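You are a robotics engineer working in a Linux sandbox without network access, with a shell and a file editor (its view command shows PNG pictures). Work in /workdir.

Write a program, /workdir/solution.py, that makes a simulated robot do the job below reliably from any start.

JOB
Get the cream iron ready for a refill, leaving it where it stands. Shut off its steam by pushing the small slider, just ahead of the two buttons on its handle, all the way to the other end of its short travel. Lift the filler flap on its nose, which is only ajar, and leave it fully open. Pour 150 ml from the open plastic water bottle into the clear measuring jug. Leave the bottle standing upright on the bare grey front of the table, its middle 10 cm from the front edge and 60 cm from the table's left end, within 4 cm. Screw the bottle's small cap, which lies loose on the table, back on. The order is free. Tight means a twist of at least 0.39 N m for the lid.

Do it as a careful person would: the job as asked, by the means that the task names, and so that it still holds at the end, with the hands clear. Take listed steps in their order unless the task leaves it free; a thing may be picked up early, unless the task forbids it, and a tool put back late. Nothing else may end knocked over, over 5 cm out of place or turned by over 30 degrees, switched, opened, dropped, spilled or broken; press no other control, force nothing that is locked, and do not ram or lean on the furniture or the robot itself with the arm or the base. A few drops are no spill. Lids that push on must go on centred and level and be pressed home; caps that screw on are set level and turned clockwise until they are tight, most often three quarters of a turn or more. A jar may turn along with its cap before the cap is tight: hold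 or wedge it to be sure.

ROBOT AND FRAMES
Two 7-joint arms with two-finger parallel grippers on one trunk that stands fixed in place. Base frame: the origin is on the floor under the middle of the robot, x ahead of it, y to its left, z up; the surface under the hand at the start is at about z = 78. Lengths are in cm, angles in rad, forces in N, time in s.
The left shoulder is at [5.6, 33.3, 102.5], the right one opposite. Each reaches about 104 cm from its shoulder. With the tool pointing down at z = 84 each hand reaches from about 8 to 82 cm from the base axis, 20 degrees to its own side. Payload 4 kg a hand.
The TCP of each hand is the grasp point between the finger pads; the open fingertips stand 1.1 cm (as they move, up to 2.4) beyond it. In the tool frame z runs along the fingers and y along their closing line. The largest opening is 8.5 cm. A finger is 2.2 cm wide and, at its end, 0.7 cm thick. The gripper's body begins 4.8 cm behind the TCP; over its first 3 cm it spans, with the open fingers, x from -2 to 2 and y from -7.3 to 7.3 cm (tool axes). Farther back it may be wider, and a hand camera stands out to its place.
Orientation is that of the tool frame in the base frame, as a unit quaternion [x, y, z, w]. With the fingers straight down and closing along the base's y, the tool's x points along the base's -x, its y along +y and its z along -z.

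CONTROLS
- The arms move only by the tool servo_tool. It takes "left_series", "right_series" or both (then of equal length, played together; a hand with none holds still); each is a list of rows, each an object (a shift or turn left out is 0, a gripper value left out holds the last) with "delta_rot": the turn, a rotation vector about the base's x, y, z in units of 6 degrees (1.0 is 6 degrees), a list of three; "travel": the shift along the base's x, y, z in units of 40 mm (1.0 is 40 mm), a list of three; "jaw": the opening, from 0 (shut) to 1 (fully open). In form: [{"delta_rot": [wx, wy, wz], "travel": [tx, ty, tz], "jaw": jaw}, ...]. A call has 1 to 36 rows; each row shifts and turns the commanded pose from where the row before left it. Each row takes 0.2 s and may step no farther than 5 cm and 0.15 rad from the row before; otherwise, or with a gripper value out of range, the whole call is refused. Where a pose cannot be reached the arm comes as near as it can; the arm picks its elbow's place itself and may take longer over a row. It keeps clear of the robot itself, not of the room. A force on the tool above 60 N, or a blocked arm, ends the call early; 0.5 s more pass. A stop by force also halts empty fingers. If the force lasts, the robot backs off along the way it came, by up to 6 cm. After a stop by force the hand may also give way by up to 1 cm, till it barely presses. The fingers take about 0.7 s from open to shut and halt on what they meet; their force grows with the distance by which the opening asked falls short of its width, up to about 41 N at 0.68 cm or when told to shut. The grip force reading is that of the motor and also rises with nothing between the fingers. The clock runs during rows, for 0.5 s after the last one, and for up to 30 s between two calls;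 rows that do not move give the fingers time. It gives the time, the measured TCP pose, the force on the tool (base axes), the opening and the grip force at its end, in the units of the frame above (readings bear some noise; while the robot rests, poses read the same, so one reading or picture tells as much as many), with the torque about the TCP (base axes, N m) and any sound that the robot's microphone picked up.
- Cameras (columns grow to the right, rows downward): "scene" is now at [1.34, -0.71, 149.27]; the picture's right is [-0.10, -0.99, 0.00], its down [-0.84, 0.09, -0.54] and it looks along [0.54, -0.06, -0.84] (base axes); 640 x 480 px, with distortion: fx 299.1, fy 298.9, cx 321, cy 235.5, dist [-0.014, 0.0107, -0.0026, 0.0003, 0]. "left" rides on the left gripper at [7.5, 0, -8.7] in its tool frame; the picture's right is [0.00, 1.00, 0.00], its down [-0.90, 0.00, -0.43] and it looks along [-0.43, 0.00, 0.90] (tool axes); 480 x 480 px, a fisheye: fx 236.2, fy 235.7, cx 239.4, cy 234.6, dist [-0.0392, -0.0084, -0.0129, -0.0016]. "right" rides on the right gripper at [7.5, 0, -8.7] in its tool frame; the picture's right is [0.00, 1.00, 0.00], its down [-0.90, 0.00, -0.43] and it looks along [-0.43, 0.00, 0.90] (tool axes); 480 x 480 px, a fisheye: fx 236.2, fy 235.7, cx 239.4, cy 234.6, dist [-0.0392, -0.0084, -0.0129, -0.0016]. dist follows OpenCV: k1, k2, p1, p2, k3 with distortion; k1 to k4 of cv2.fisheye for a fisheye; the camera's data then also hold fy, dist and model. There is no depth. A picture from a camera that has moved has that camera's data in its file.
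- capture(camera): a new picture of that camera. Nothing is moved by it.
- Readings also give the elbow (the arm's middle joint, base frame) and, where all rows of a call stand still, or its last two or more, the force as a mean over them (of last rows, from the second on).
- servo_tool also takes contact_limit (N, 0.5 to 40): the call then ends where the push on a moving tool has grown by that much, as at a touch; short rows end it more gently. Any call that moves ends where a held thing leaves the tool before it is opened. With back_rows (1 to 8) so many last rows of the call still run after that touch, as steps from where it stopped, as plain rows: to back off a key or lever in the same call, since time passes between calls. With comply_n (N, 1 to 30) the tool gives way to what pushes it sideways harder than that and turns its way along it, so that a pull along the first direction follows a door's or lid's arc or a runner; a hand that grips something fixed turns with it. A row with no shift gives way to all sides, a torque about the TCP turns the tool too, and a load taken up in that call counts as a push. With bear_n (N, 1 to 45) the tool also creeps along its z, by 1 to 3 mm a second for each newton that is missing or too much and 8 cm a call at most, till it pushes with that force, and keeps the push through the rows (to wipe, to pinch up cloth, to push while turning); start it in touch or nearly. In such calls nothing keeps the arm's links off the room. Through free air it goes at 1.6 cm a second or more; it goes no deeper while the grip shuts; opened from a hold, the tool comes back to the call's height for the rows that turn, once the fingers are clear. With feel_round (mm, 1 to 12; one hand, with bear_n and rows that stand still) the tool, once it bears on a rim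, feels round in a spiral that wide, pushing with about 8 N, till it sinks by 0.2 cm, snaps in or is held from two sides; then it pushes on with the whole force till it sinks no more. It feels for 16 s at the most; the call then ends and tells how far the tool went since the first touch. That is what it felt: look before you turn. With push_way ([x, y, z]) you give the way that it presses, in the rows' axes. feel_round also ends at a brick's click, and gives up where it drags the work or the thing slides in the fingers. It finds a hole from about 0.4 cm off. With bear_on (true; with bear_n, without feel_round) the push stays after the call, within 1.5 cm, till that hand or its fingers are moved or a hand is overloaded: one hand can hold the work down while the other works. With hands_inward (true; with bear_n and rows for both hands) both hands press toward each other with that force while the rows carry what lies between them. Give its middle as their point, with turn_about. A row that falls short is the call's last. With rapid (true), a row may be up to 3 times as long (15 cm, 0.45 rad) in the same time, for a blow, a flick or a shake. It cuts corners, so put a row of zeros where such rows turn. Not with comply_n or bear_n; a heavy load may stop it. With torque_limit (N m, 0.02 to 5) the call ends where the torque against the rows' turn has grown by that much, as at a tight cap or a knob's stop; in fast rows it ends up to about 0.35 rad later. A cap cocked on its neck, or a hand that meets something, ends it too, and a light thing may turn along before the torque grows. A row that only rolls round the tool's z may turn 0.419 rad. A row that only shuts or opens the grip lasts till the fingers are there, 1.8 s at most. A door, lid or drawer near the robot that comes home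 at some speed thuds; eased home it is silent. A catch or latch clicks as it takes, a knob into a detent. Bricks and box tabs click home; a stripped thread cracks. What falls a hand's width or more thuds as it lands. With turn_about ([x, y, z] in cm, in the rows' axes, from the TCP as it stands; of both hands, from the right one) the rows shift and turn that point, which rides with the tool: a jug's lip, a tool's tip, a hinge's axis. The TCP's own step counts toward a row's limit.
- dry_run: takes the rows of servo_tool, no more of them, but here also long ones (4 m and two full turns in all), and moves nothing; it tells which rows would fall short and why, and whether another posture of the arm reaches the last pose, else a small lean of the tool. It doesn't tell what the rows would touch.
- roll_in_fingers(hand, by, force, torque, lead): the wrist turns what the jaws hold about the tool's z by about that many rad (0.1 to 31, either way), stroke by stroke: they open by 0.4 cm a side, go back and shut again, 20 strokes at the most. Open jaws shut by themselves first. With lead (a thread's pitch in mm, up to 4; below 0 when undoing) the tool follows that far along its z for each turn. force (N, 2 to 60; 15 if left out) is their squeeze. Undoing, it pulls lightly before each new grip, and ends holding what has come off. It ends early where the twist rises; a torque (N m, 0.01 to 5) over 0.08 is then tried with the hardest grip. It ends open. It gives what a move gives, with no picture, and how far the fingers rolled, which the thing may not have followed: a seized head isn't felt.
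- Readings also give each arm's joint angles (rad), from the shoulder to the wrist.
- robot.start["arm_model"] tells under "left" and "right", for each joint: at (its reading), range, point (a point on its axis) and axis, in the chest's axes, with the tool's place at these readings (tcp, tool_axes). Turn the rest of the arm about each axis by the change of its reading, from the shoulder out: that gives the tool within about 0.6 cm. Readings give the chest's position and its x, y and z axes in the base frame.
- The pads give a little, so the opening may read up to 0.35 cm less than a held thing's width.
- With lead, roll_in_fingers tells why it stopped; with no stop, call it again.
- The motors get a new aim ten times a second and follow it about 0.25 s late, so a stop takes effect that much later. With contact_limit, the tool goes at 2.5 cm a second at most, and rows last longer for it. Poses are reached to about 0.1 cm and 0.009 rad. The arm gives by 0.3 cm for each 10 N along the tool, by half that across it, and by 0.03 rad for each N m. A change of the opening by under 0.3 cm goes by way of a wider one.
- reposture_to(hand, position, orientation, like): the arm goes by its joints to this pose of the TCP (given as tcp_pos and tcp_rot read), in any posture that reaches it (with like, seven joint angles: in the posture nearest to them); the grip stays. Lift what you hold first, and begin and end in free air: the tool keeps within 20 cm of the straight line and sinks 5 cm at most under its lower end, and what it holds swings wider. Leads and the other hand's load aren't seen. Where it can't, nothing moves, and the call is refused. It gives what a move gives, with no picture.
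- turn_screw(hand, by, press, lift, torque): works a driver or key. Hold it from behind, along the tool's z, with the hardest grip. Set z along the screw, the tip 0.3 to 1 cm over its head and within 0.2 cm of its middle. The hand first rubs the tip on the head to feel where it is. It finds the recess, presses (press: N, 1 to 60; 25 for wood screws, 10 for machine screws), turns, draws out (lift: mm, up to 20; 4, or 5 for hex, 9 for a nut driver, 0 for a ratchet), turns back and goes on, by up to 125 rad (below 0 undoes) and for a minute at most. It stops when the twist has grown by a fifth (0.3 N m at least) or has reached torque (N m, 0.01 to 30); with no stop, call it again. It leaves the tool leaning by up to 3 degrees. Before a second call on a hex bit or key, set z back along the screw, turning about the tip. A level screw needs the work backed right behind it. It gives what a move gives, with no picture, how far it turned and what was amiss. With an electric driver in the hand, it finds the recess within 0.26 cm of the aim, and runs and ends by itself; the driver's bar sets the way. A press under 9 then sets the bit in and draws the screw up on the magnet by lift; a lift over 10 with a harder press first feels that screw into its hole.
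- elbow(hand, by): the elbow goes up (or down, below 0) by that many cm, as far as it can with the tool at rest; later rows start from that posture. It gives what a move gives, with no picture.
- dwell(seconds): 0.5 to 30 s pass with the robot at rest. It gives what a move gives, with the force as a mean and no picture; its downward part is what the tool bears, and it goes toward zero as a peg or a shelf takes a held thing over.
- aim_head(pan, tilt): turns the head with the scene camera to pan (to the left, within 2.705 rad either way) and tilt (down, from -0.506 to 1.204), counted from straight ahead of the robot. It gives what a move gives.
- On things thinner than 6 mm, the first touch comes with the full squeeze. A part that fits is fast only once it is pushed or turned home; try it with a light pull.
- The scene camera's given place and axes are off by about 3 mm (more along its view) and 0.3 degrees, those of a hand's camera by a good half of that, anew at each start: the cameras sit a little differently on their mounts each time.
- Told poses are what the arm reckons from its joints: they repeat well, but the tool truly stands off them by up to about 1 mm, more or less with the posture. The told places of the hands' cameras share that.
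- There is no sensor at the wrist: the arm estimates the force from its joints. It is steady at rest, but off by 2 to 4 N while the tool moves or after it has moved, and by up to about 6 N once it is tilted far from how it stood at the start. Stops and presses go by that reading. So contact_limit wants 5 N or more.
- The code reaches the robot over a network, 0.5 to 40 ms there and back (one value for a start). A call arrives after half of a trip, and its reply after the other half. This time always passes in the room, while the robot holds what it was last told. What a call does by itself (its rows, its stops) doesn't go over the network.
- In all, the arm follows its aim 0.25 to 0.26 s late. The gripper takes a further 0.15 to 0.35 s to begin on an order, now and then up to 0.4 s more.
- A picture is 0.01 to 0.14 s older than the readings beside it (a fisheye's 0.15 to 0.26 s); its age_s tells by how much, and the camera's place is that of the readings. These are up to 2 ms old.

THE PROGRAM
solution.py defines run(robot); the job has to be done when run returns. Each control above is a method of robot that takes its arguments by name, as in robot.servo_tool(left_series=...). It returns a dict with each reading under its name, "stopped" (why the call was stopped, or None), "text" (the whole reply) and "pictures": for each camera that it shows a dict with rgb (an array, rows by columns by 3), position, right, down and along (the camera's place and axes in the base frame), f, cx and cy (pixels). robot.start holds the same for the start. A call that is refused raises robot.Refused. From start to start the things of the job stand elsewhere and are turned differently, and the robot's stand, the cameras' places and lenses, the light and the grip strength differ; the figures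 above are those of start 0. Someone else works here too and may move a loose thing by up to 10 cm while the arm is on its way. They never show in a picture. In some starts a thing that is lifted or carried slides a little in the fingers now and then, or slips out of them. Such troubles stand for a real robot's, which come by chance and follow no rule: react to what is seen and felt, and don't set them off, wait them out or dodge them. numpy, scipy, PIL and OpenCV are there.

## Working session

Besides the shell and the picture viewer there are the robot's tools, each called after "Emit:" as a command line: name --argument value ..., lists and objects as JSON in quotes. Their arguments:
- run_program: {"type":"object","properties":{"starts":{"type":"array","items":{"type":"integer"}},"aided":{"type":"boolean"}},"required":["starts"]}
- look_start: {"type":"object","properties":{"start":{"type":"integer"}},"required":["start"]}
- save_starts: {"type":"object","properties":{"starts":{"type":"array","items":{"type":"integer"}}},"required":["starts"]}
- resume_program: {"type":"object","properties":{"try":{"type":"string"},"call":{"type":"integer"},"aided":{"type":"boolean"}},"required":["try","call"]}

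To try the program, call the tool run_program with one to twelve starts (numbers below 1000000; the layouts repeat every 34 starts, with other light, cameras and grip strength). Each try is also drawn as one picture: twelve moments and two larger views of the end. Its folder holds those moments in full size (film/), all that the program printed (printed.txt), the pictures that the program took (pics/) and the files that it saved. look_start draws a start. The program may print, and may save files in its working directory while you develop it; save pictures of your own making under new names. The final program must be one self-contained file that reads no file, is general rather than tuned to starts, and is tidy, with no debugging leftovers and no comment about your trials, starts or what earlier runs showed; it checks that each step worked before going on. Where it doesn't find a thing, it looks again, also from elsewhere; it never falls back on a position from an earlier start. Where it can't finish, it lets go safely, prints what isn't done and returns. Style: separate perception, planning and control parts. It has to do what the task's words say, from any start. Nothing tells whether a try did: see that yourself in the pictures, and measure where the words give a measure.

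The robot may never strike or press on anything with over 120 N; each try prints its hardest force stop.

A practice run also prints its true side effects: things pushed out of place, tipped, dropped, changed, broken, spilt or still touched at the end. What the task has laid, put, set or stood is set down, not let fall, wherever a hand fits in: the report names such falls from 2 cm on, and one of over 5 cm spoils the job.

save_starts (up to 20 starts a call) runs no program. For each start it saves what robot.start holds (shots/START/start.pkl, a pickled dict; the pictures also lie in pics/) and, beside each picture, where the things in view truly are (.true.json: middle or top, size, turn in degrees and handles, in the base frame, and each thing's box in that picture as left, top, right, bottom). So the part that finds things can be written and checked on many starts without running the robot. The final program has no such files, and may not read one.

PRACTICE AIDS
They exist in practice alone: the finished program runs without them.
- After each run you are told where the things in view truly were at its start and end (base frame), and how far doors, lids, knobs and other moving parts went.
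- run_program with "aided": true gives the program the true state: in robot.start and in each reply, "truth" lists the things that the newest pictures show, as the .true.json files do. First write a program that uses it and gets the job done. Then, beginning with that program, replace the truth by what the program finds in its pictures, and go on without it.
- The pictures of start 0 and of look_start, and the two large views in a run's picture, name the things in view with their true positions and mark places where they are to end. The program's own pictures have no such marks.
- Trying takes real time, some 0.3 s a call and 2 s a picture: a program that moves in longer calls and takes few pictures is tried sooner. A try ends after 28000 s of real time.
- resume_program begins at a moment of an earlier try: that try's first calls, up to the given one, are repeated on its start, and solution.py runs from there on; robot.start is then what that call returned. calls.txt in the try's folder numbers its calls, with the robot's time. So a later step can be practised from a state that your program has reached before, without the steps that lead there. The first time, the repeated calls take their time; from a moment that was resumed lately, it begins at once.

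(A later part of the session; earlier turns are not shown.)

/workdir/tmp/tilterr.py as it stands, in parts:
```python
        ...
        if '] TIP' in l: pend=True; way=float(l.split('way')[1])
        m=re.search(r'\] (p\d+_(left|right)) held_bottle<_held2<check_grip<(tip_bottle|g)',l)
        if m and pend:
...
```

Emit:
run_program --starts '[223,222,213,200,211,216,204,208]' --aided true

```text
start 223: the program ran to its end; ended at 246 s after 189 calls; force stops 0; side effects: none; picture: runs/025_start223/film.png
truly, at the start (base frame, cm): iron's filler flap middle [84.1, 3.9, 88.7], turned to 20.0 degrees (shut 0.0, open 100.0); water bottle middle [52.4, 11.8, 88.6], turned -86.0 degrees; measuring jug middle [50.1, -11.3, 85.2], turned 96.0 degrees; bare front of the table top [42.0, -6.0, 78.0], turned -90.0 degrees; lid middle [39.0, 22.0, 78.6], turned -90.0 degrees; iron's steam burst button middle [76.8, 1.5, 91.7], slid to -0.0 (shut 0.0, open 0.3); iron's heat dial middle [72.7, -1.5, 85.3], turned to 0.0 degrees (shut 0.0, open 270.0); iron's spray button middle [77.6, -0.3, 91.7], slid to -0.0 (shut 0.0, open 0.3); steam iron middle [75.0, -0.5, 85.1], turned 26.0 degrees
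truly, at the end (base frame, cm): iron's steam slider middle [80.1, 2.0, 91.5], slid to 0.8 (shut 0.0, open 0.8); iron's filler flap middle [84.1, 3.9, 88.7], turned to 20.0 degrees (shut 0.0, open 100.0); water bottle middle [36.9, 0.7, 88.6], turned -96.0 degrees; measuring jug middle [50.1, -11.3, 85.2], turned 96.0 degrees; bare front of the table top [42.0, -6.0, 78.0], turned -90.0 degrees
truly, parts that move: iron's filler flap turns from 0 (shut) to 100 (open) degrees: 20 at the start, 20 to 20 on the way, 20 at the end; iron's steam burst button slides from 0 (shut) to 3 (open) mm: -0 at the start, -0 to -0 on the way, -0 at the end; iron's heat dial turns from 0 (shut) to 270 (open) degrees: 0 at the start, 0 to 0 on the way, 0 at the end; iron's spray button slides from 0 (shut) to 3 (open) mm: -0 at the start, -0 to -0 on the way, -0 at the end; iron's steam slider slides from 0 (shut) to 8 (open) mm: 8 at the start, 8 to 8 on the way, 8 at the end
Poured about 207 ml.
While pour: the bottle is not seen between the fingers.
While letting go: the left hand did not arrive (stopped in row 4 (left hand): the force on the tool changed by as much as was asked; the commanded pose now lies on the row's line, as far along as the tool got).
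True True

start 222: the program ran to its end; ended at 202 s after 96 calls; force stops 0; side effects: none; picture: runs/025_start222/film.png
truly, at the start (base frame, cm): iron's filler flap middle [84.1, 3.9, 88.7], turned to 20.0 degrees (shut 0.0, open 100.0); water bottle middle [44.4, -22.2, 88.6], turned -76.0 degrees; measuring jug middle [43.4, -53.2, 85.2], turned 50.0 degrees; bare front of the table top [42.0, -6.0, 78.0], turned -90.0 degrees; lid middle [39.0, 22.0, 78.6], turned -90.0 degrees
truly, at the end (base frame, cm): iron's steam slider middle [80.1, 2.0, 91.5], slid to 0.8 (shut 0.0, open 0.8); iron's filler flap middle [84.1, 3.9, 88.7], turned to 20.0 degrees (shut 0.0, open 100.0); water bottle middle [41.2, -31.9, 88.6], turned -94.0 degrees; measuring jug middle [43.4, -53.2, 85.2], turned 50.0 degrees; bare front of the table top [42.0, -6.0, 78.0], turned -90.0 degrees; iron's heat dial middle [72.7, -1.5, 85.3], turned to 0.0 degrees (shut 0.0, open 270.0)
truly, parts that move: iron's filler flap turns from 0 (shut) to 100 (open) degrees: 20 at the start, 20 to 20 on the way, 20 at the end; iron's steam slider slides from 0 (shut) to 8 (open) mm: 8 at the start, 8 to 8 on the way, 8 at the end; iron's heat dial turns from 0 (shut) to 270 (open) degrees: 0 at the start, 0 to 0 on the way, 0 at the end; iron's spray button slides from 0 (shut) to 3 (open) mm: -0 at the start, -0 to -0 on the way, -0 at the end; iron's steam burst button slides from 0 (shut) to 3 (open) mm: -0 at the start, -0 to -0 on the way, -0 at the end
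While pour: the bottle is not seen between the fingers.
While pour: the left hand did not arrive (stopped in row 12 (left hand): the arm was blocked (upper arm on something outside); the commanded pose is now the measured one).
While letting go: the left hand did not arrive (stopped in row 3 (left hand): the arm was blocked (upper arm on something outside); the commanded pose is now the measured one).
While letting go: there is no clear route on for the left hand.
While pour: there is no clear route on for the left hand.
While letting go: there is no clear route on for the left hand.
While pour: there is no clear route on for the left hand.
While letting go: there is no clear route on for the left hand.
While pour: there is no clear route on for the left hand.
While letting go: there is no clear route on for the left hand.
While place: there is no clear route on for the left hand.
While letting go: there is no clear route on for the left hand.
While place: there is no clear route on for the left hand.
While letting go: there is no clear route on for the left hand.
While place: there is no clear route on for the left hand.
While letting go: there is no clear route on for the left hand.
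While place: there is no clear route on for the left hand.
While letting go: there is no clear route on for the left hand.
While place: there is no clear route on for the left hand.
While letting go: there is no clear route on for the left hand.
False False

start 213: the program ran to its end; ended at 151 s after 79 calls; force stops 0; side effects: water bottle is still touched; picture: runs/025_start213/film.png
truly, at the start (base frame, cm): iron's filler flap middle [79.1, -1.1, 88.7], turned to 20.0 degrees (shut 0.0, open 100.0); water bottle middle [46.1, 6.9, 88.6], turned 117.0 degrees; measuring jug middle [41.9, -28.9, 85.2], turned -5.0 degrees; bare front of the table top [37.0, -11.0, 78.0], turned -90.0 degrees; lid middle [34.0, 17.0, 78.6], turned -90.0 degrees; iron's steam burst button middle [71.8, -3.5, 91.7], slid to -0.0 (shut 0.0, open 0.3); iron's spray button middle [72.6, -5.3, 91.7], slid to -0.0 (shut 0.0, open 0.3); iron's heat dial middle [67.7, -6.5, 85.3], turned to 0.0 degrees (shut 0.0, open 270.0); steam iron middle [70.0, -5.5, 85.1], turned 26.0 degrees; dress's turned-over shoulder flap middle [59.0, 35.7, 78.5], its own corners [[56.6, 37.9, 78.5], [57.6, 33.0, 78.4], [61.3, 33.2, 78.2], [59.8, 38.9, 78.2]], 100% lying open; dress's near shoulder ruffle middle [66.1, 27.9, 78.7], its own corners [[58.4, 31.0, 78.4], [62.8, 26.4, 78.2], [71.8, 23.2, 78.2], [67.9, 30.5, 78.4]], 100% lying open
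truly, at the end (base frame, cm): iron's steam slider middle [75.1, -3.0, 91.5], slid to 0.8 (shut 0.0, open 0.8); iron's filler flap middle [79.1, -1.1, 88.7], turned to 20.0 degrees (shut 0.0, open 100.0); water bottle middle [31.2, -12.9, 88.7], turned 103.0 degrees; measuring jug middle [41.9, -28.9, 85.2], turned -5.0 degrees; bare front of the table top [37.0, -11.0, 78.0], turned -90.0 degrees; lid middle [34.0, 17.0, 78.6], turned -90.0 degrees; iron's heat dial middle [67.7, -6.5, 85.3], turned to 0.0 degrees (shut 0.0, open 270.0); steam iron middle [70.0, -5.5, 85.1], turned 26.0 degrees; iron's steam burst button middle [71.8, -3.5, 91.7], slid to -0.0 (shut 0.0, open 0.3); iron's spray button middle [72.6, -5.3, 91.7], slid to -0.0 (shut 0.0, open 0.3)
truly, parts that move: iron's filler flap turns from 0 (shut) to 100 (open) degrees: 20 at the start, 20 to 20 on the way, 20 at the end; iron's steam burst button slides from 0 (shut) to 3 (open) mm: -0 at the start, -0 to -0 on the way, -0 at the end; iron's spray button slides from 0 (shut) to 3 (open) mm: -0 at the start, -0 to -0 on the way, -0 at the end; iron's heat dial turns from 0 (shut) to 270 (open) degrees: 0 at the start, 0 to 0 on the way, 0 at the end; iron's steam slider slides from 0 (shut) to 8 (open) mm: 8 at the start, 8 to 8 on the way, 8 at the end
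While pour: the left hand did not arrive (stopped in row 12 (left hand): the arm was blocked (upper arm on something outside); the commanded pose is now the measured one).
While letting go: there is no clear route on for the left hand.
While pour: there is no clear route on for the left hand.
While letting go: there is no clear route on for the left hand.
While pour: there is no clear route on for the left hand.
While letting go: there is no clear route on for the left hand.
While pour: there is no clear route on for the left hand.
While letting go: there is no clear route on for the left hand.
While pour: there is no clear route on for the left hand.
While letting go: there is no clear route on for the left hand.
While place: there is no clear route on for the left hand.
While letting go: there is no clear route on for the left hand.
While place: there is no clear route on for the left hand.
While letting go: there is no clear route on for the left hand.
While place: there is no clear route on for the left hand.
While letting go: there is no clear route on for the left hand.
While place: there is no clear route on for the left hand.
While letting go: there is no clear route on for the left hand.
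While place: there is no clear route on for the left hand.
While letting go: there is no clear route on for the left hand.
False False

start 200: the program ran to its end; ended at 311 s after 93 calls; force stops 0; side effects: water bottle tipped; spilled 38 ml or g; spilled 229 ml, which were soaked up; something was spilt; picture: runs/025_start200/film.png
truly, at the start (base frame, cm): iron's filler flap middle [79.1, 8.9, 88.7], turned to 20.0 degrees (shut 0.0, open 100.0); water bottle middle [25.5, 30.1, 88.6], turned -40.0 degrees; measuring jug middle [31.3, -27.4, 85.2], turned 23.0 degrees; bare front of the table top [37.0, -1.0, 78.0], turned -90.0 degrees; lid middle [34.0, 27.0, 78.6], turned -90.0 degrees; dress's turned-over shoulder flap middle [59.0, 45.7, 78.5], its own corners [[56.6, 47.9, 78.5], [57.6, 43.0, 78.4], [61.3, 43.2, 78.2], [59.8, 48.9, 78.2]], 100% lying open; dress's near shoulder ruffle middle [66.1, 37.9, 78.7], its own corners [[58.4, 41.0, 78.4], [62.8, 36.4, 78.2], [71.8, 33.2, 78.2], [67.9, 40.5, 78.4]], 100% lying open; iron's heat dial middle [67.7, 3.5, 85.3], turned to 0.0 degrees (shut 0.0, open 270.0); iron's steam burst button middle [71.8, 6.5, 91.7], slid to -0.0 (shut 0.0, open 0.3); iron's spray button middle [72.6, 4.7, 91.7], slid to -0.0 (shut 0.0, open 0.3)
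truly, at the end (base frame, cm): iron's steam slider middle [75.1, 7.1, 91.5], slid to 0.8 (shut 0.0, open 0.8); iron's filler flap middle [78.9, 9.3, 88.7], turned to 19.3 degrees (shut 0.0, open 100.0); water bottle middle [51.7, 12.5, 81.1], turned 53.0 degrees; measuring jug middle [31.3, -27.4, 85.2], turned 23.0 degrees; bare front of the table top [37.0, -1.0, 78.0], turned -90.0 degrees
truly, parts that move: iron's filler flap turns from 0 (shut) to 100 (open) degrees: 20 at the start, 19.3 to 20 on the way, 19.3 at the end; iron's heat dial turns from 0 (shut) to 270 (open) degrees: 0 at the start, 0 to 0 on the way, 0 at the end; iron's steam burst button slides from 0 (shut) to 3 (open) mm: -0 at the start, -0 to -0 on the way, -0 at the end; iron's spray button slides from 0 (shut) to 3 (open) mm: -0 at the start, -0 to -0 on the way, -0 at the end; iron's steam slider slides from 0 (shut) to 8 (open) mm: 8 at the start, 8 to 8 on the way, 8 at the end
While pour: the bottle is not seen between the fingers.
While letting go: the left hand did not arrive (stopped in row 4 (left hand): the force on the tool changed by as much as was asked; the commanded pose now lies on the row's line, as far along as the tool got).
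While pour: no arm can take the bottle.
While pour: no arm can take the bottle.
While pour: no arm can take the bottle.
While pour: no arm can take the bottle.
While place: no arm can take the bottle.
While place: no arm can take the bottle.
While place: no arm can take the bottle.
While place: no arm can take the bottle.
While place: no arm can take the bottle.
False False

start 211: the program ran to its end; ended at 418 s after 294 calls; force stops 0; side effects: none; picture: runs/025_start211/film.png
truly, at the start (base frame, cm): iron's steam slider middle [75.1, 2.0, 91.5], slid to 0.8 (shut 0.0, open 0.8); iron's filler flap middle [79.1, 3.9, 88.7], turned to 20.0 degrees (shut 0.0, open 100.0); water bottle middle [29.1, 32.4, 88.6], turned -108.0 degrees; measuring jug middle [31.8, -22.5, 85.2], turned 126.0 degrees; bare front of the table top [37.0, -6.0, 78.0], turned -90.0 degrees; lid middle [34.0, 22.0, 78.6], turned -90.0 degrees
truly, at the end (base frame, cm): iron's steam slider middle [75.1, 2.0, 91.5], slid to 0.8 (shut 0.0, open 0.8); iron's filler flap middle [79.1, 3.9, 88.7], turned to 20.0 degrees (shut 0.0, open 100.0); water bottle middle [31.7, -1.0, 88.6], turned -57.0 degrees; measuring jug middle [31.8, -22.5, 85.2], turned 126.0 degrees; bare front of the table top [37.0, -6.0, 78.0], turned -90.0 degrees
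truly, parts that move: iron's steam slider slides from 0 (shut) to 8 (open) mm: 8 at the start, 8 to 8 on the way, 8 at the end; iron's filler flap turns from 0 (shut) to 100 (open) degrees: 20 at the start, 20 to 20 on the way, 20 at the end; iron's spray button slides from 0 (shut) to 3 (open) mm: -0 at the start, -0 to -0 on the way, -0 at the end; iron's steam burst button slides from 0 (shut) to 3 (open) mm: -0 at the start, -0 to -0 on the way, -0 at the end; iron's heat dial turns from 0 (shut) to 270 (open) degrees: 0 at the start, 0 to 0 on the way, 0 at the end
While pour: the bottle is not seen between the fingers.
While pour: the left hand did not arrive (stopped in row 7 (left hand): the arm was blocked (upper arm on something outside); the commanded pose is now the measured one).
While letting go: the left hand did not arrive (stopped in row 3 (left hand): the arm was blocked (upper arm on something outside); the commanded pose is now the measured one).
Poured about 149 ml.
While pour: the bottle is not seen between the fingers.
True True

start 216: the program ran to its end; ended at 311 s after 137 calls; force stops 0; side effects: water bottle tipped; spilled 180 ml or g; spilled 74 ml, which were soaked up; something was spilt; picture: runs/025_start216/film.png
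truly, at the start (base frame, cm): iron's filler flap middle [79.1, 3.9, 88.7], turned to 20.0 degrees (shut 0.0, open 100.0); water bottle middle [37.0, 31.0, 88.6], turned -173.0 degrees; measuring jug middle [36.9, -34.1, 85.2], turned -46.0 degrees; bare front of the table top [37.0, -6.0, 78.0], turned -90.0 degrees; iron's steam burst button middle [71.8, 1.5, 91.7], slid to -0.0 (shut 0.0, open 0.3); iron's spray button middle [72.6, -0.3, 91.7], slid to -0.0 (shut 0.0, open 0.3); iron's heat dial middle [67.7, -1.5, 85.3], turned to 0.0 degrees (shut 0.0, open 270.0); lid middle [34.0, 22.0, 78.6], turned -90.0 degrees; steam iron middle [70.0, -0.4, 85.1], turned 26.0 degrees
truly, at the end (base frame, cm): iron's steam slider middle [75.1, 2.0, 91.5], slid to 0.8 (shut 0.0, open 0.8); iron's filler flap middle [79.1, 3.9, 88.7], turned to 20.0 degrees (shut 0.0, open 100.0); water bottle middle [38.7, -14.1, 81.1], turned 177.0 degrees; measuring jug middle [36.9, -34.1, 85.2], turned -46.0 degrees; bare front of the table top [37.0, -6.0, 78.0], turned -90.0 degrees
truly, parts that move: iron's filler flap turns from 0 (shut) to 100 (open) degrees: 20 at the start, 20 to 20 on the way, 20 at the end; iron's steam burst button slides from 0 (shut) to 3 (open) mm: -0 at the start, -0 to -0 on the way, -0 at the end; iron's spray button slides from 0 (shut) to 3 (open) mm: -0 at the start, -0 to -0 on the way, -0 at the end; iron's heat dial turns from 0 (shut) to 270 (open) degrees: 0 at the start, 0 to 0 on the way, 0 at the end; iron's steam slider slides from 0 (shut) to 8 (open) mm: 8 at the start, 8 to 8 on the way, 8 at the end
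While pour: the bottle is not where it was.
While pour: the bottle is not where it was.
While pour: no arm can take the bottle.
While pour: no arm can take the bottle.
While pour: no arm can take the bottle.
While place: no arm can take the bottle.
While place: no arm can take the bottle.
While place: no arm can take the bottle.
While place: no arm can take the bottle.
While place: no arm can take the bottle.
False False

start 204: the program ran to its end; ended at 226 s after 147 calls; force stops 0; side effects: none; picture: runs/025_start204/film.png
truly, at the start (base frame, cm): iron's steam slider middle [75.1, 2.0, 91.5], slid to 0.8 (shut 0.0, open 0.8); iron's filler flap middle [79.1, 3.9, 88.7], turned to 20.0 degrees (shut 0.0, open 100.0); water bottle middle [48.9, 26.8, 88.6], turned -151.0 degrees; measuring jug middle [35.6, -22.8, 85.2], turned -120.0 degrees; bare front of the table top [37.0, -6.0, 78.0], turned -90.0 degrees; iron's steam burst button middle [71.8, 1.5, 91.7], slid to -0.0 (shut 0.0, open 0.3); iron's heat dial middle [67.7, -1.5, 85.3], turned to 0.0 degrees (shut 0.0, open 270.0); iron's spray button middle [72.6, -0.3, 91.7], slid to -0.0 (shut 0.0, open 0.3); lid middle [34.0, 22.0, 78.6], turned -90.0 degrees; steam iron middle [70.0, -0.5, 85.1], turned 26.0 degrees
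truly, at the end (base frame, cm): iron's steam slider middle [75.1, 2.0, 91.5], slid to 0.8 (shut 0.0, open 0.8); iron's filler flap middle [79.1, 3.9, 88.7], turned to 20.0 degrees (shut 0.0, open 100.0); water bottle middle [31.4, -5.4, 88.6], turned 126.0 degrees; measuring jug middle [35.6, -22.8, 85.2], turned -120.0 degrees; bare front of the table top [37.0, -6.0, 78.0], turned -90.0 degrees; lid middle [34.0, 22.0, 78.6], turned -90.0 degrees; iron's heat dial middle [67.7, -1.5, 85.3], turned to 0.0 degrees (shut 0.0, open 270.0); steam iron middle [70.0, -0.5, 85.1], turned 26.0 degrees; iron's steam burst button middle [71.8, 1.5, 91.7], slid to -0.0 (shut 0.0, open 0.3); iron's spray button middle [72.6, -0.3, 91.7], slid to -0.0 (shut 0.0, open 0.3)
truly, parts that move: iron's steam slider slides from 0 (shut) to 8 (open) mm: 8 at the start, 8 to 8 on the way, 8 at the end; iron's filler flap turns from 0 (shut) to 100 (open) degrees: 20 at the start, 20 to 20 on the way, 20 at the end; iron's steam burst button slides from 0 (shut) to 3 (open) mm: -0 at the start, -0 to -0 on the way, -0 at the end; iron's heat dial turns from 0 (shut) to 270 (open) degrees: 0 at the start, 0 to 0 on the way, 0 at the end; iron's spray button slides from 0 (shut) to 3 (open) mm: -0 at the start, -0 to -0 on the way, -0 at the end
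While pour: the bottle is not where it was.
While pour: the left hand did not arrive (stopped in row 13 (left hand): the arm was blocked (hand on something outside); the commanded pose is now the measured one).
While letting go: the left hand did not arrive (stopped in row 4 (left hand): the arm was blocked (hand on something outside); the commanded pose is now the measured one).
While letting go: there is no clear route on for the left hand.
While pour: there is no clear route on for the left hand.
While letting go: there is no clear route on for the left hand.
While pour: there is no clear route on for the left hand.
While letting go: there is no clear route on for the left hand.
While pour: there is no clear route on for the left hand.
While letting go: there is no clear route on for the left hand.
While place: there is no clear route on for the left hand.
While letting go: there is no clear route on for the left hand.
While place: there is no clear route on for the left hand.
While letting go: there is no clear route on for the left hand.
While place: there is no clear route on for the left hand.
While letting go: there is no clear route on for the left hand.
While place: there is no clear route on for the left hand.
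While letting go: there is no clear route on for the left hand.
While place: there is no clear route on for the left hand.
While letting go: there is no clear route on for the left hand.
False False

start 208: the program ran to its end; ended at 254 s after 189 calls; force stops 0; side effects: none; picture: runs/025_start208/film.png
truly, at the start (base frame, cm): iron's filler flap middle [84.1, 3.9, 88.7], turned to 20.0 degrees (shut 0.0, open 100.0); water bottle middle [50.4, 2.0, 88.6], turned 81.0 degrees; measuring jug middle [37.3, -18.5, 85.2], turned 147.0 degrees; bare front of the table top [42.0, -6.0, 78.0], turned -90.0 degrees; lid middle [39.0, 22.0, 78.6], turned -90.0 degrees
truly, at the end (base frame, cm): iron's steam slider middle [80.1, 2.0, 91.5], slid to 0.8 (shut 0.0, open 0.8); iron's filler flap middle [84.1, 3.9, 88.7], turned to 20.0 degrees (shut 0.0, open 100.0); water bottle middle [36.6, 0.8, 88.6], turned 62.0 degrees; measuring jug middle [37.3, -18.5, 85.2], turned 147.0 degrees; bare front of the table top [42.0, -6.0, 78.0], turned -90.0 degrees
truly, parts that move: iron's filler flap turns from 0 (shut) to 100 (open) degrees: 20 at the start, 20 to 20 on the way, 20 at the end; iron's steam slider slides from 0 (shut) to 8 (open) mm: 8 at the start, 8 to 8 on the way, 8 at the end; iron's steam burst button slides from 0 (shut) to 3 (open) mm: -0 at the start, -0 to -0 on the way, -0 at the end; iron's spray button slides from 0 (shut) to 3 (open) mm: -0 at the start, -0 to -0 on the way, -0 at the end; iron's heat dial turns from 0 (shut) to 270 (open) degrees: 0 at the start, 0 to 0 on the way, 0 at the end
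Poured about 147 ml.
While pour: the bottle is not where it was.
True True
```

```bash
cd /workdir; for s in 223 222 213 200; do echo "== $s"; grep -v "   leg " runs/025_start$s/log.txt | awk '/FAULT slip/{f=1} f' | grep -E "FAULT|grip foot|B\(|PRINT|REJ|stopped|VOLUME|TIP" | sed 's/held_bottle<_held2<//; s/: the force on the tool.*/ FORCE/; s/; the commanded.*//' | cut -c1-150 | head -48; done
```

```text
== 223
[  50.7   107] FAULT slip; way in tool -62 len 16.0
[  57.4   144] p016_left check_grip<carry B([40.2, 2.9, 88.8], 21, '')
[  57.4   144]    find_ring [-0.12 -0.17 18.04] score 0.15/0.3 REJECTED
[  57.4   145]    grip foot [ -1.92   3.64 -11.99] lean [  8.9 -16.7]
[  67.2   172] p017_left bottle_in_jaws<mend_grip<carry<_carry2 B([42.5, 5.7, 88.6], 0, '')
[  73.2   191]    grip foot [ 0.04 -0.04 -9.82] lean [-0.6  0. ]
[  75.9   202] p020_left check_grip<lift_bottle B([42.5, 5.7, 90.9], 0, '')
[  75.9   202]    grip foot [ 0.17 -0.03 -9.84] lean [-1.1  0. ]
[  78.4   210] p021_left check_grip<carry B([39.9, 1.7, 91.0], 1, '')
[  78.4   210]    grip foot [ 0.19 -0.02 -9.86] lean [-1.2  0. ]
[  78.4   215] FAULT slip; way in tool -29 len 16.1
[  82.6   247] p025_left check_grip<carry B([34.1, -11.1, 88.7], 24, '')
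[  82.6   247]    find_ring [-0.06 -0.26 18.24] score 0.16/0.3 REJECTED
[  82.6   247]    grip foot [ -2.32   2.43 -12.08] lean [ 10.6 -11.3]
[  89.8   266] servo_ l 2 [ 36.25 -10.69  91.  ] w 6.13 F [ 2.3  0.7 -5.7] q [-0.2  1.4 -0.8  2.2  1.1 -0.9  0.4] stopped in row 2 (left hand) FORCE
[  92.2   273] p026_left bottle_in_jaws<mend_grip<carry<_carry2 B([36.0, -8.8, 88.9], 10, '')
[  95.0   279] p027_left bottle_in_jaws<close_on_bottle<mend_grip<carry B([35.7, -8.8, 88.9], 9, '')
[  97.9   286] p028_left check_grip<lift_bottle B([36.1, -8.8, 88.9], 10, '')
[  97.9   287]    grip foot [  0.     0.37 -10.07] lean [-0.5  0. ]
[ 100.6   294] p029_left check_grip<lift_bottle B([36.1, -8.9, 90.8], 10, '')
[ 100.6   294]    grip foot [  0.11   0.22 -10.12] lean [-0.9  0. ]
[ 103.2   301] p030_left check_grip<carry B([33.7, -11.6, 91.0], 10, '')
[ 103.2   301]    grip foot [  0.17   0.21 -10.13] lean [-1.2  0. ]
[ 103.2   305] TIP 84.94 keeps 248.2 way 1.54 amount 126.0 bias 22.9
[ 109.2   331] p034_left check_grip<tip_bottle B([38.3, -11.4, 95.7], 69, '')
[ 109.2   331]    grip foot [  0.27   0.09 -10.16] lean [-1.6  0. ]
[ 126.9   520] p038_left check_grip<measure_water B([33.7, -11.6, 91.0], 11, '')
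[ 126.9   520]    grip foot [ -0.01   0.1  -10.17] lean [-0.8  0. ]
[ 128.8   525]    grip foot [  0.07   0.1  -10.17] lean [-1.1  0. ]
[ 128.8   525] VOLUME 210.8
[ 128.8   525] PRINT Poured about 207 ml.
[ 128.8   531]    grip foot [ -0.05   0.1  -10.17] lean [-0.7  0. ]
[ 128.8   531] FAULT slip; way in tool 164 len 7.0
[ 133.3   542] p041_left check_grip<carry B([35.2, -4.7, 88.7], 1, '')
[ 133.3   542]    grip foot [  2.63   0.12 -11.71] lean [-13.5  -0.1]
[ 137.9   552] servo_ l 6 [35.19 -9.06 90.47] w 5.89 F [ 1.4  0.1 -0.6] q [-0.1  1.  -0.8  2.3  1.  -0.6  0.3] stopped in row 6 (left hand) FORCE
[ 140.2   557] servo_ l 2 [35.19 -9.06 90.47] w 5.89 F [ 0.8 -1.3 -1.7] q [-0.1  1.  -0.8  2.3  1.  -0.6  0.3] stopped in row 2 (left hand) FORCE
[ 142.3   564] p042_left bottle_in_jaws<mend_grip<carry<_carry2 B([35.2, -6.9, 88.9], 12, '')
[ 145.0   570] p043_left bottle_in_jaws<close_on_bottle<mend_grip<carry B([34.9, -7.3, 88.9], 14, '')
[ 148.4   578] p044_left check_grip<lift_bottle B([35.3, -7.4, 88.9], 14, '')
[ 148.4   578]    grip foot [  0.47   0.34 -10.15] lean [0.6 0. ]
[ 151.1   585] p045_left check_grip<lift_bottle B([35.5, -7.3, 90.9], 14, '')
[ 151.1   585]    grip foot [ -0.29   0.32 -10.1 ] lean [3.2 0. ]
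[ 154.7   593] p046_left check_grip<carry B([35.0, -4.2, 88.7], 0, '')
[ 154.7   594]    find_ring [ 0.72  0.5  17.25] score 0.29/0.3 REJECTED
[ 154.7   594] PRINT While pour: the bottle is not seen between the fingers.
[ 154.7   598]    find_ring [ 0.78  0.52 17.22] score 0.29/0.3 REJECTED
[ 157.7   603] servo_ l 5 [34.98 -5.88 90.77] w 5.83 F [ 3.5 -0.6 -2.1] q [-0.3  1.3 -0.8  2.3  1.3 -0.8  0.4] stopped in row 4 (left hand) FORCE
== 222
[  56.8   111] FAULT slip; way in tool -164 len 12.0
[  62.8   124] p016_right check_grip<carry B([43.6, -30.6, 88.9], 17, '')
[  62.8   124]    find_ring [-0.04 -0.37 17.55] score 0.30/0.3 REJECTED
[  62.8   124] PRINT While pour: the bottle is not seen between the fingers.
[  80.4   151] p017_scene vantages<survey B([44.7, -27.7, 88.6], 0, '')
[ 122.3   241] p023_left check_grip<lift_bottle B([44.7, -27.7, 88.7], 0, '')
[ 122.3   241]    grip foot [  0.02   0.03 -10.34] lean [-0.1  0. ]
[ 125.0   249] p024_left check_grip<lift_bottle B([44.9, -27.8, 91.0], 1, '')
[ 125.0   249]    grip foot [  0.14   0.03 -10.34] lean [-0.6  0. ]
[ 126.7   254]    grip foot [  0.06   0.04 -10.34] lean [-0.2  0. ]
[ 128.4   259]    grip foot [  0.08   0.04 -10.34] lean [-0.4  0. ]
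[ 128.4   259] VOLUME 417.7
[ 128.4   267] FAULT slip; way in tool -77 len 12.7
[ 134.9   282] p030_left check_grip<carry B([35.6, -35.1, 88.6], 27, '')
[ 134.9   282]    find_ring [-0.02 -0.03 17.72] score 0.12/0.3 REJECTED
[ 134.9   282]    grip foot [ -4.29   4.77 -11.41] lean [ 19.2 -21.2]
[ 139.3   293] servo_ l 12 [ 40.21 -31.18  94.76] w 6.05 F [4.5 4.6 9.9] q [ 0.1  2.  -1.6  1.7  0.8 -0.3  1. ] stopped in row 12 (left hand): the arm
[ 139.3   293] PRINT While pour: the left hand did not arrive (stopped in row 12 (left hand): the arm was blocked (upper arm on something outside)
[ 140.0   297] p031_left check_grip<put_bottle_down B([39.8, -31.7, 92.3], 8, '')
[ 140.0   297]    find_ring [ 2.36 -1.98 16.6 ] score 0.17/0.3 REJECTED
[ 140.0   297]    grip foot [ -4.72   2.21 -12.72] lean [20.2 -9.1]
[ 141.7   301] servo_ l 6 [ 40.1  -31.11  95.31] w 6.08 F [1.6 4.9 5. ] q [ 0.1  2.  -1.6  1.7  0.8 -0.3  1. ] stopped in row 3 (left hand): the arm w
[ 143.9   309] servo_ l 1 [ 40.45 -31.08  95.09] w 8.5 F [3.3 2.3 3.8] q [ 0.1  2.  -1.6  1.7  0.8 -0.3  1. ] stopped in row 1 (left hand): the arm wa
[ 143.9   309] PRINT While letting go: the left hand did not arrive (stopped in row 3 (left hand): the arm was blocked (upper arm on something outside
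[ 143.9   311] PRINT While letting go: there is no clear route on for the left hand.
[ 146.9   327] PRINT While pour: there is no clear route on for the left hand.
[ 146.9   331] PRINT While letting go: there is no clear route on for the left hand.
[ 154.7   342] PRINT While pour: there is no clear route on for the left hand.
[ 154.7   346] PRINT While letting go: there is no clear route on for the left hand.
[ 161.9   358] PRINT While pour: there is no clear route on for the left hand.
[ 161.9   361] PRINT While letting go: there is no clear route on for the left hand.
[ 169.8   374] PRINT While place: there is no clear route on for the left hand.
[ 169.8   378] PRINT While letting go: there is no clear route on for the left hand.
[ 177.9   393] PRINT While place: there is no clear route on for the left hand.
[ 177.9   396] PRINT While letting go: there is no clear route on for the left hand.
[ 185.8   411] PRINT While place: there is no clear route on for the left hand.
[ 185.8   414] PRINT While letting go: there is no clear route on for the left hand.
[ 194.0   428] PRINT While place: there is no clear route on for the left hand.
[ 194.0   431] PRINT While letting go: there is no clear route on for the left hand.
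[ 201.6   446] PRINT While place: there is no clear route on for the left hand.
[ 201.6   449] PRINT While letting go: there is no clear route on for the left hand.
[ 201.6   449] PRINT False False
== 213
[  47.6   107] FAULT slip; way in tool -27 len 17.7
[  55.4   138] p016_left check_grip<carry B([31.9, -0.5, 88.8], 23, '')
[  55.4   138]    find_ring [ 0.12  0.09 17.96] score 0.15/0.3 REJECTED
[  55.4   139]    grip foot [ -2.09   1.92 -12.58] lean [10.3 -8.6]
[  61.6   155] servo_ l 2 [33.81 -0.88 91.31] w 5.97 F [-0.6 -1.1 -2.1] q [-0.5  1.7 -1.3  1.8 -0.   0.9  1.8] stopped in row 2 (left hand) FORCE
[  62.9   157] servo_ l 2 [33.82 -0.87 91.31] w 5.97 F [-1.8 -0.6 -1.6] q [-0.5  1.7 -1.3  1.8 -0.   0.9  1.8] stopped in row 2 (left hand) FORCE
[  65.9   166] p017_left bottle_in_jaws<mend_grip<carry<_carry2 B([34.6, 0.7, 88.9], 9, '')
[  68.6   174] p018_left bottle_in_jaws<close_on_bottle<mend_grip<carry B([34.7, 0.8, 88.9], 8, '')
[  71.6   185] p019_left check_grip<lift_bottle B([34.7, 0.7, 88.9], 9, '')
[  71.6   185]    grip foot [ -0.23   0.2  -10.08] lean [-0.4  0. ]
[  74.3   194] p020_left check_grip<lift_bottle B([34.6, 0.7, 90.9], 9, '')
[  74.3   194]    grip foot [ -0.01   0.04 -10.14] lean [-1.3  0. ]
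[  77.0   202] p021_left check_grip<carry B([31.3, -0.9, 90.9], 10, '')
[  77.0   202]    grip foot [ -0.05   0.03 -10.14] lean [-1.2  0. ]
[  77.0   207] FAULT slip; way in tool 22 len 17.8
[  82.1   221] p025_left check_grip<carry B([27.9, -18.2, 88.5], 32, '')
[  82.1   222]    find_ring [-0.66 -0.09 17.6 ] score 0.17/0.3 REJECTED
[  82.1   222]    grip foot [ -5.87  -1.29 -11.76] lean [25.4  5.8]
[  87.2   235] servo_ l 12 [ 29.46 -14.25  93.66] w 5.97 F [-1.5 -0.8 -3.5] q [-0.2  2.  -1.5  1.7  0.   0.7  2. ] stopped in row 12 (left hand): the 
[  87.2   235] PRINT While pour: the left hand did not arrive (stopped in row 12 (left hand): the arm was blocked (upper arm on something outside)
[  88.2   240] p026_left check_grip<put_bottle_down B([29.9, -13.8, 91.1], 8, '')
[  88.2   240]    find_ring [ 3.04  0.75 16.8 ] score 0.20/0.3 REJECTED
[  88.2   241]    grip foot [ -6.07  -1.35 -11.66] lean [26.3  6. ]
[  91.8   251] servo_ l 6 [ 29.97 -13.78  92.36] w 5.97 F [-3.  -1.  -2.7] q [-0.2  2.  -1.5  1.6 -0.   0.8  2.1] stopped in row 5 (left hand): the ar
[  93.6   256] servo_ l 5 [ 30.07 -13.6   92.26] w 5.97 F [-1.4 -0.4 -2.6] q [-0.2  2.  -1.5  1.6 -0.   0.8  2.1] stopped in row 5 (left hand): the ar
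[  96.5   266] PRINT While letting go: there is no clear route on for the left hand.
[  99.8   274] PRINT While pour: there is no clear route on for the left hand.
[  99.8   276] PRINT While letting go: there is no clear route on for the left hand.
[ 105.3   288] PRINT While pour: there is no clear route on for the left hand.
[ 105.3   291] PRINT While letting go: there is no clear route on for the left hand.
[ 110.8   302] PRINT While pour: there is no clear route on for the left hand.
[ 110.8   304] PRINT While letting go: there is no clear route on for the left hand.
[ 116.5   316] PRINT While pour: there is no clear route on for the left hand.
[ 116.5   319] PRINT While letting go: there is no clear route on for the left hand.
[ 123.3   331] PRINT While place: there is no clear route on for the left hand.
[ 123.3   334] PRINT While letting go: there is no clear route on for the left hand.
[ 130.2   348] PRINT While place: there is no clear route on for the left hand.
[ 130.2   351] PRINT While letting go: there is no clear route on for the left hand.
[ 137.0   365] PRINT While place: there is no clear route on for the left hand.
[ 137.0   368] PRINT While letting go: there is no clear route on for the left hand.
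[ 144.2   383] PRINT While place: there is no clear route on for the left hand.
[ 144.2   386] PRINT While letting go: there is no clear route on for the left hand.
[ 151.1   401] PRINT While place: there is no clear route on for the left hand.
[ 151.1   404] PRINT While letting go: there is no clear route on for the left hand.
[ 151.1   404] PRINT False False
== 200
[  79.4   191] FAULT slip; way in tool 43 len 29.4
[  94.6   248] p016_left check_grip<carry B([48.2, 14.7, 88.2], 36, '') C([42.5, 25.4, 78.6], 0, '')
[  94.6   248]    find_ring [ 0.26 -0.03 18.82] score 0.18/0.3 REJECTED
[  94.6   248]    find_ring [ 2.64  1.27 15.97] score 0.29/0.3 REJECTED
[  94.6   248] PRINT While pour: the bottle is not seen between the fingers.
[  94.6   251]    find_ring [ 0.2   0.3  17.31] score 0.14/0.3 REJECTED
[  94.6   252]    find_ring [ 2.64  1.27 15.97] score 0.29/0.3 REJECTED
[  97.3   256] servo_ l 4 [49.39 13.3  90.72] w 6.0 F [ 2.7 -1.1  1.7] q [-0.9  1.3 -0.9  2.3  1.4 -0.5  0.4] stopped in row 4 (left hand) FORCE
[  98.6   274] PRINT While letting go: the left hand did not arrive (stopped in row 4 (left hand) FORCE
[ 114.8   413] p018_scene vantages<survey B([51.7, 12.5, 81.1], 90, '') filler flap=19.4
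[ 114.8   457] PRINT While pour: no arm can take the bottle.
[ 146.9   594] PRINT While pour: no arm can take the bottle.
[ 179.0   723] PRINT While pour: no arm can take the bottle.
[ 211.0   853] PRINT While pour: no arm can take the bottle.
[ 241.2   949] PRINT While place: no arm can take the bottle.
[ 261.6  1004] PRINT While place: no arm can take the bottle.
[ 278.9  1052] PRINT While place: no arm can take the bottle.
[ 296.0  1102] PRINT While place: no arm can take the bottle.
[ 311.3  1147] PRINT While place: no arm can take the bottle.
[ 311.3  1147] PRINT False False
```

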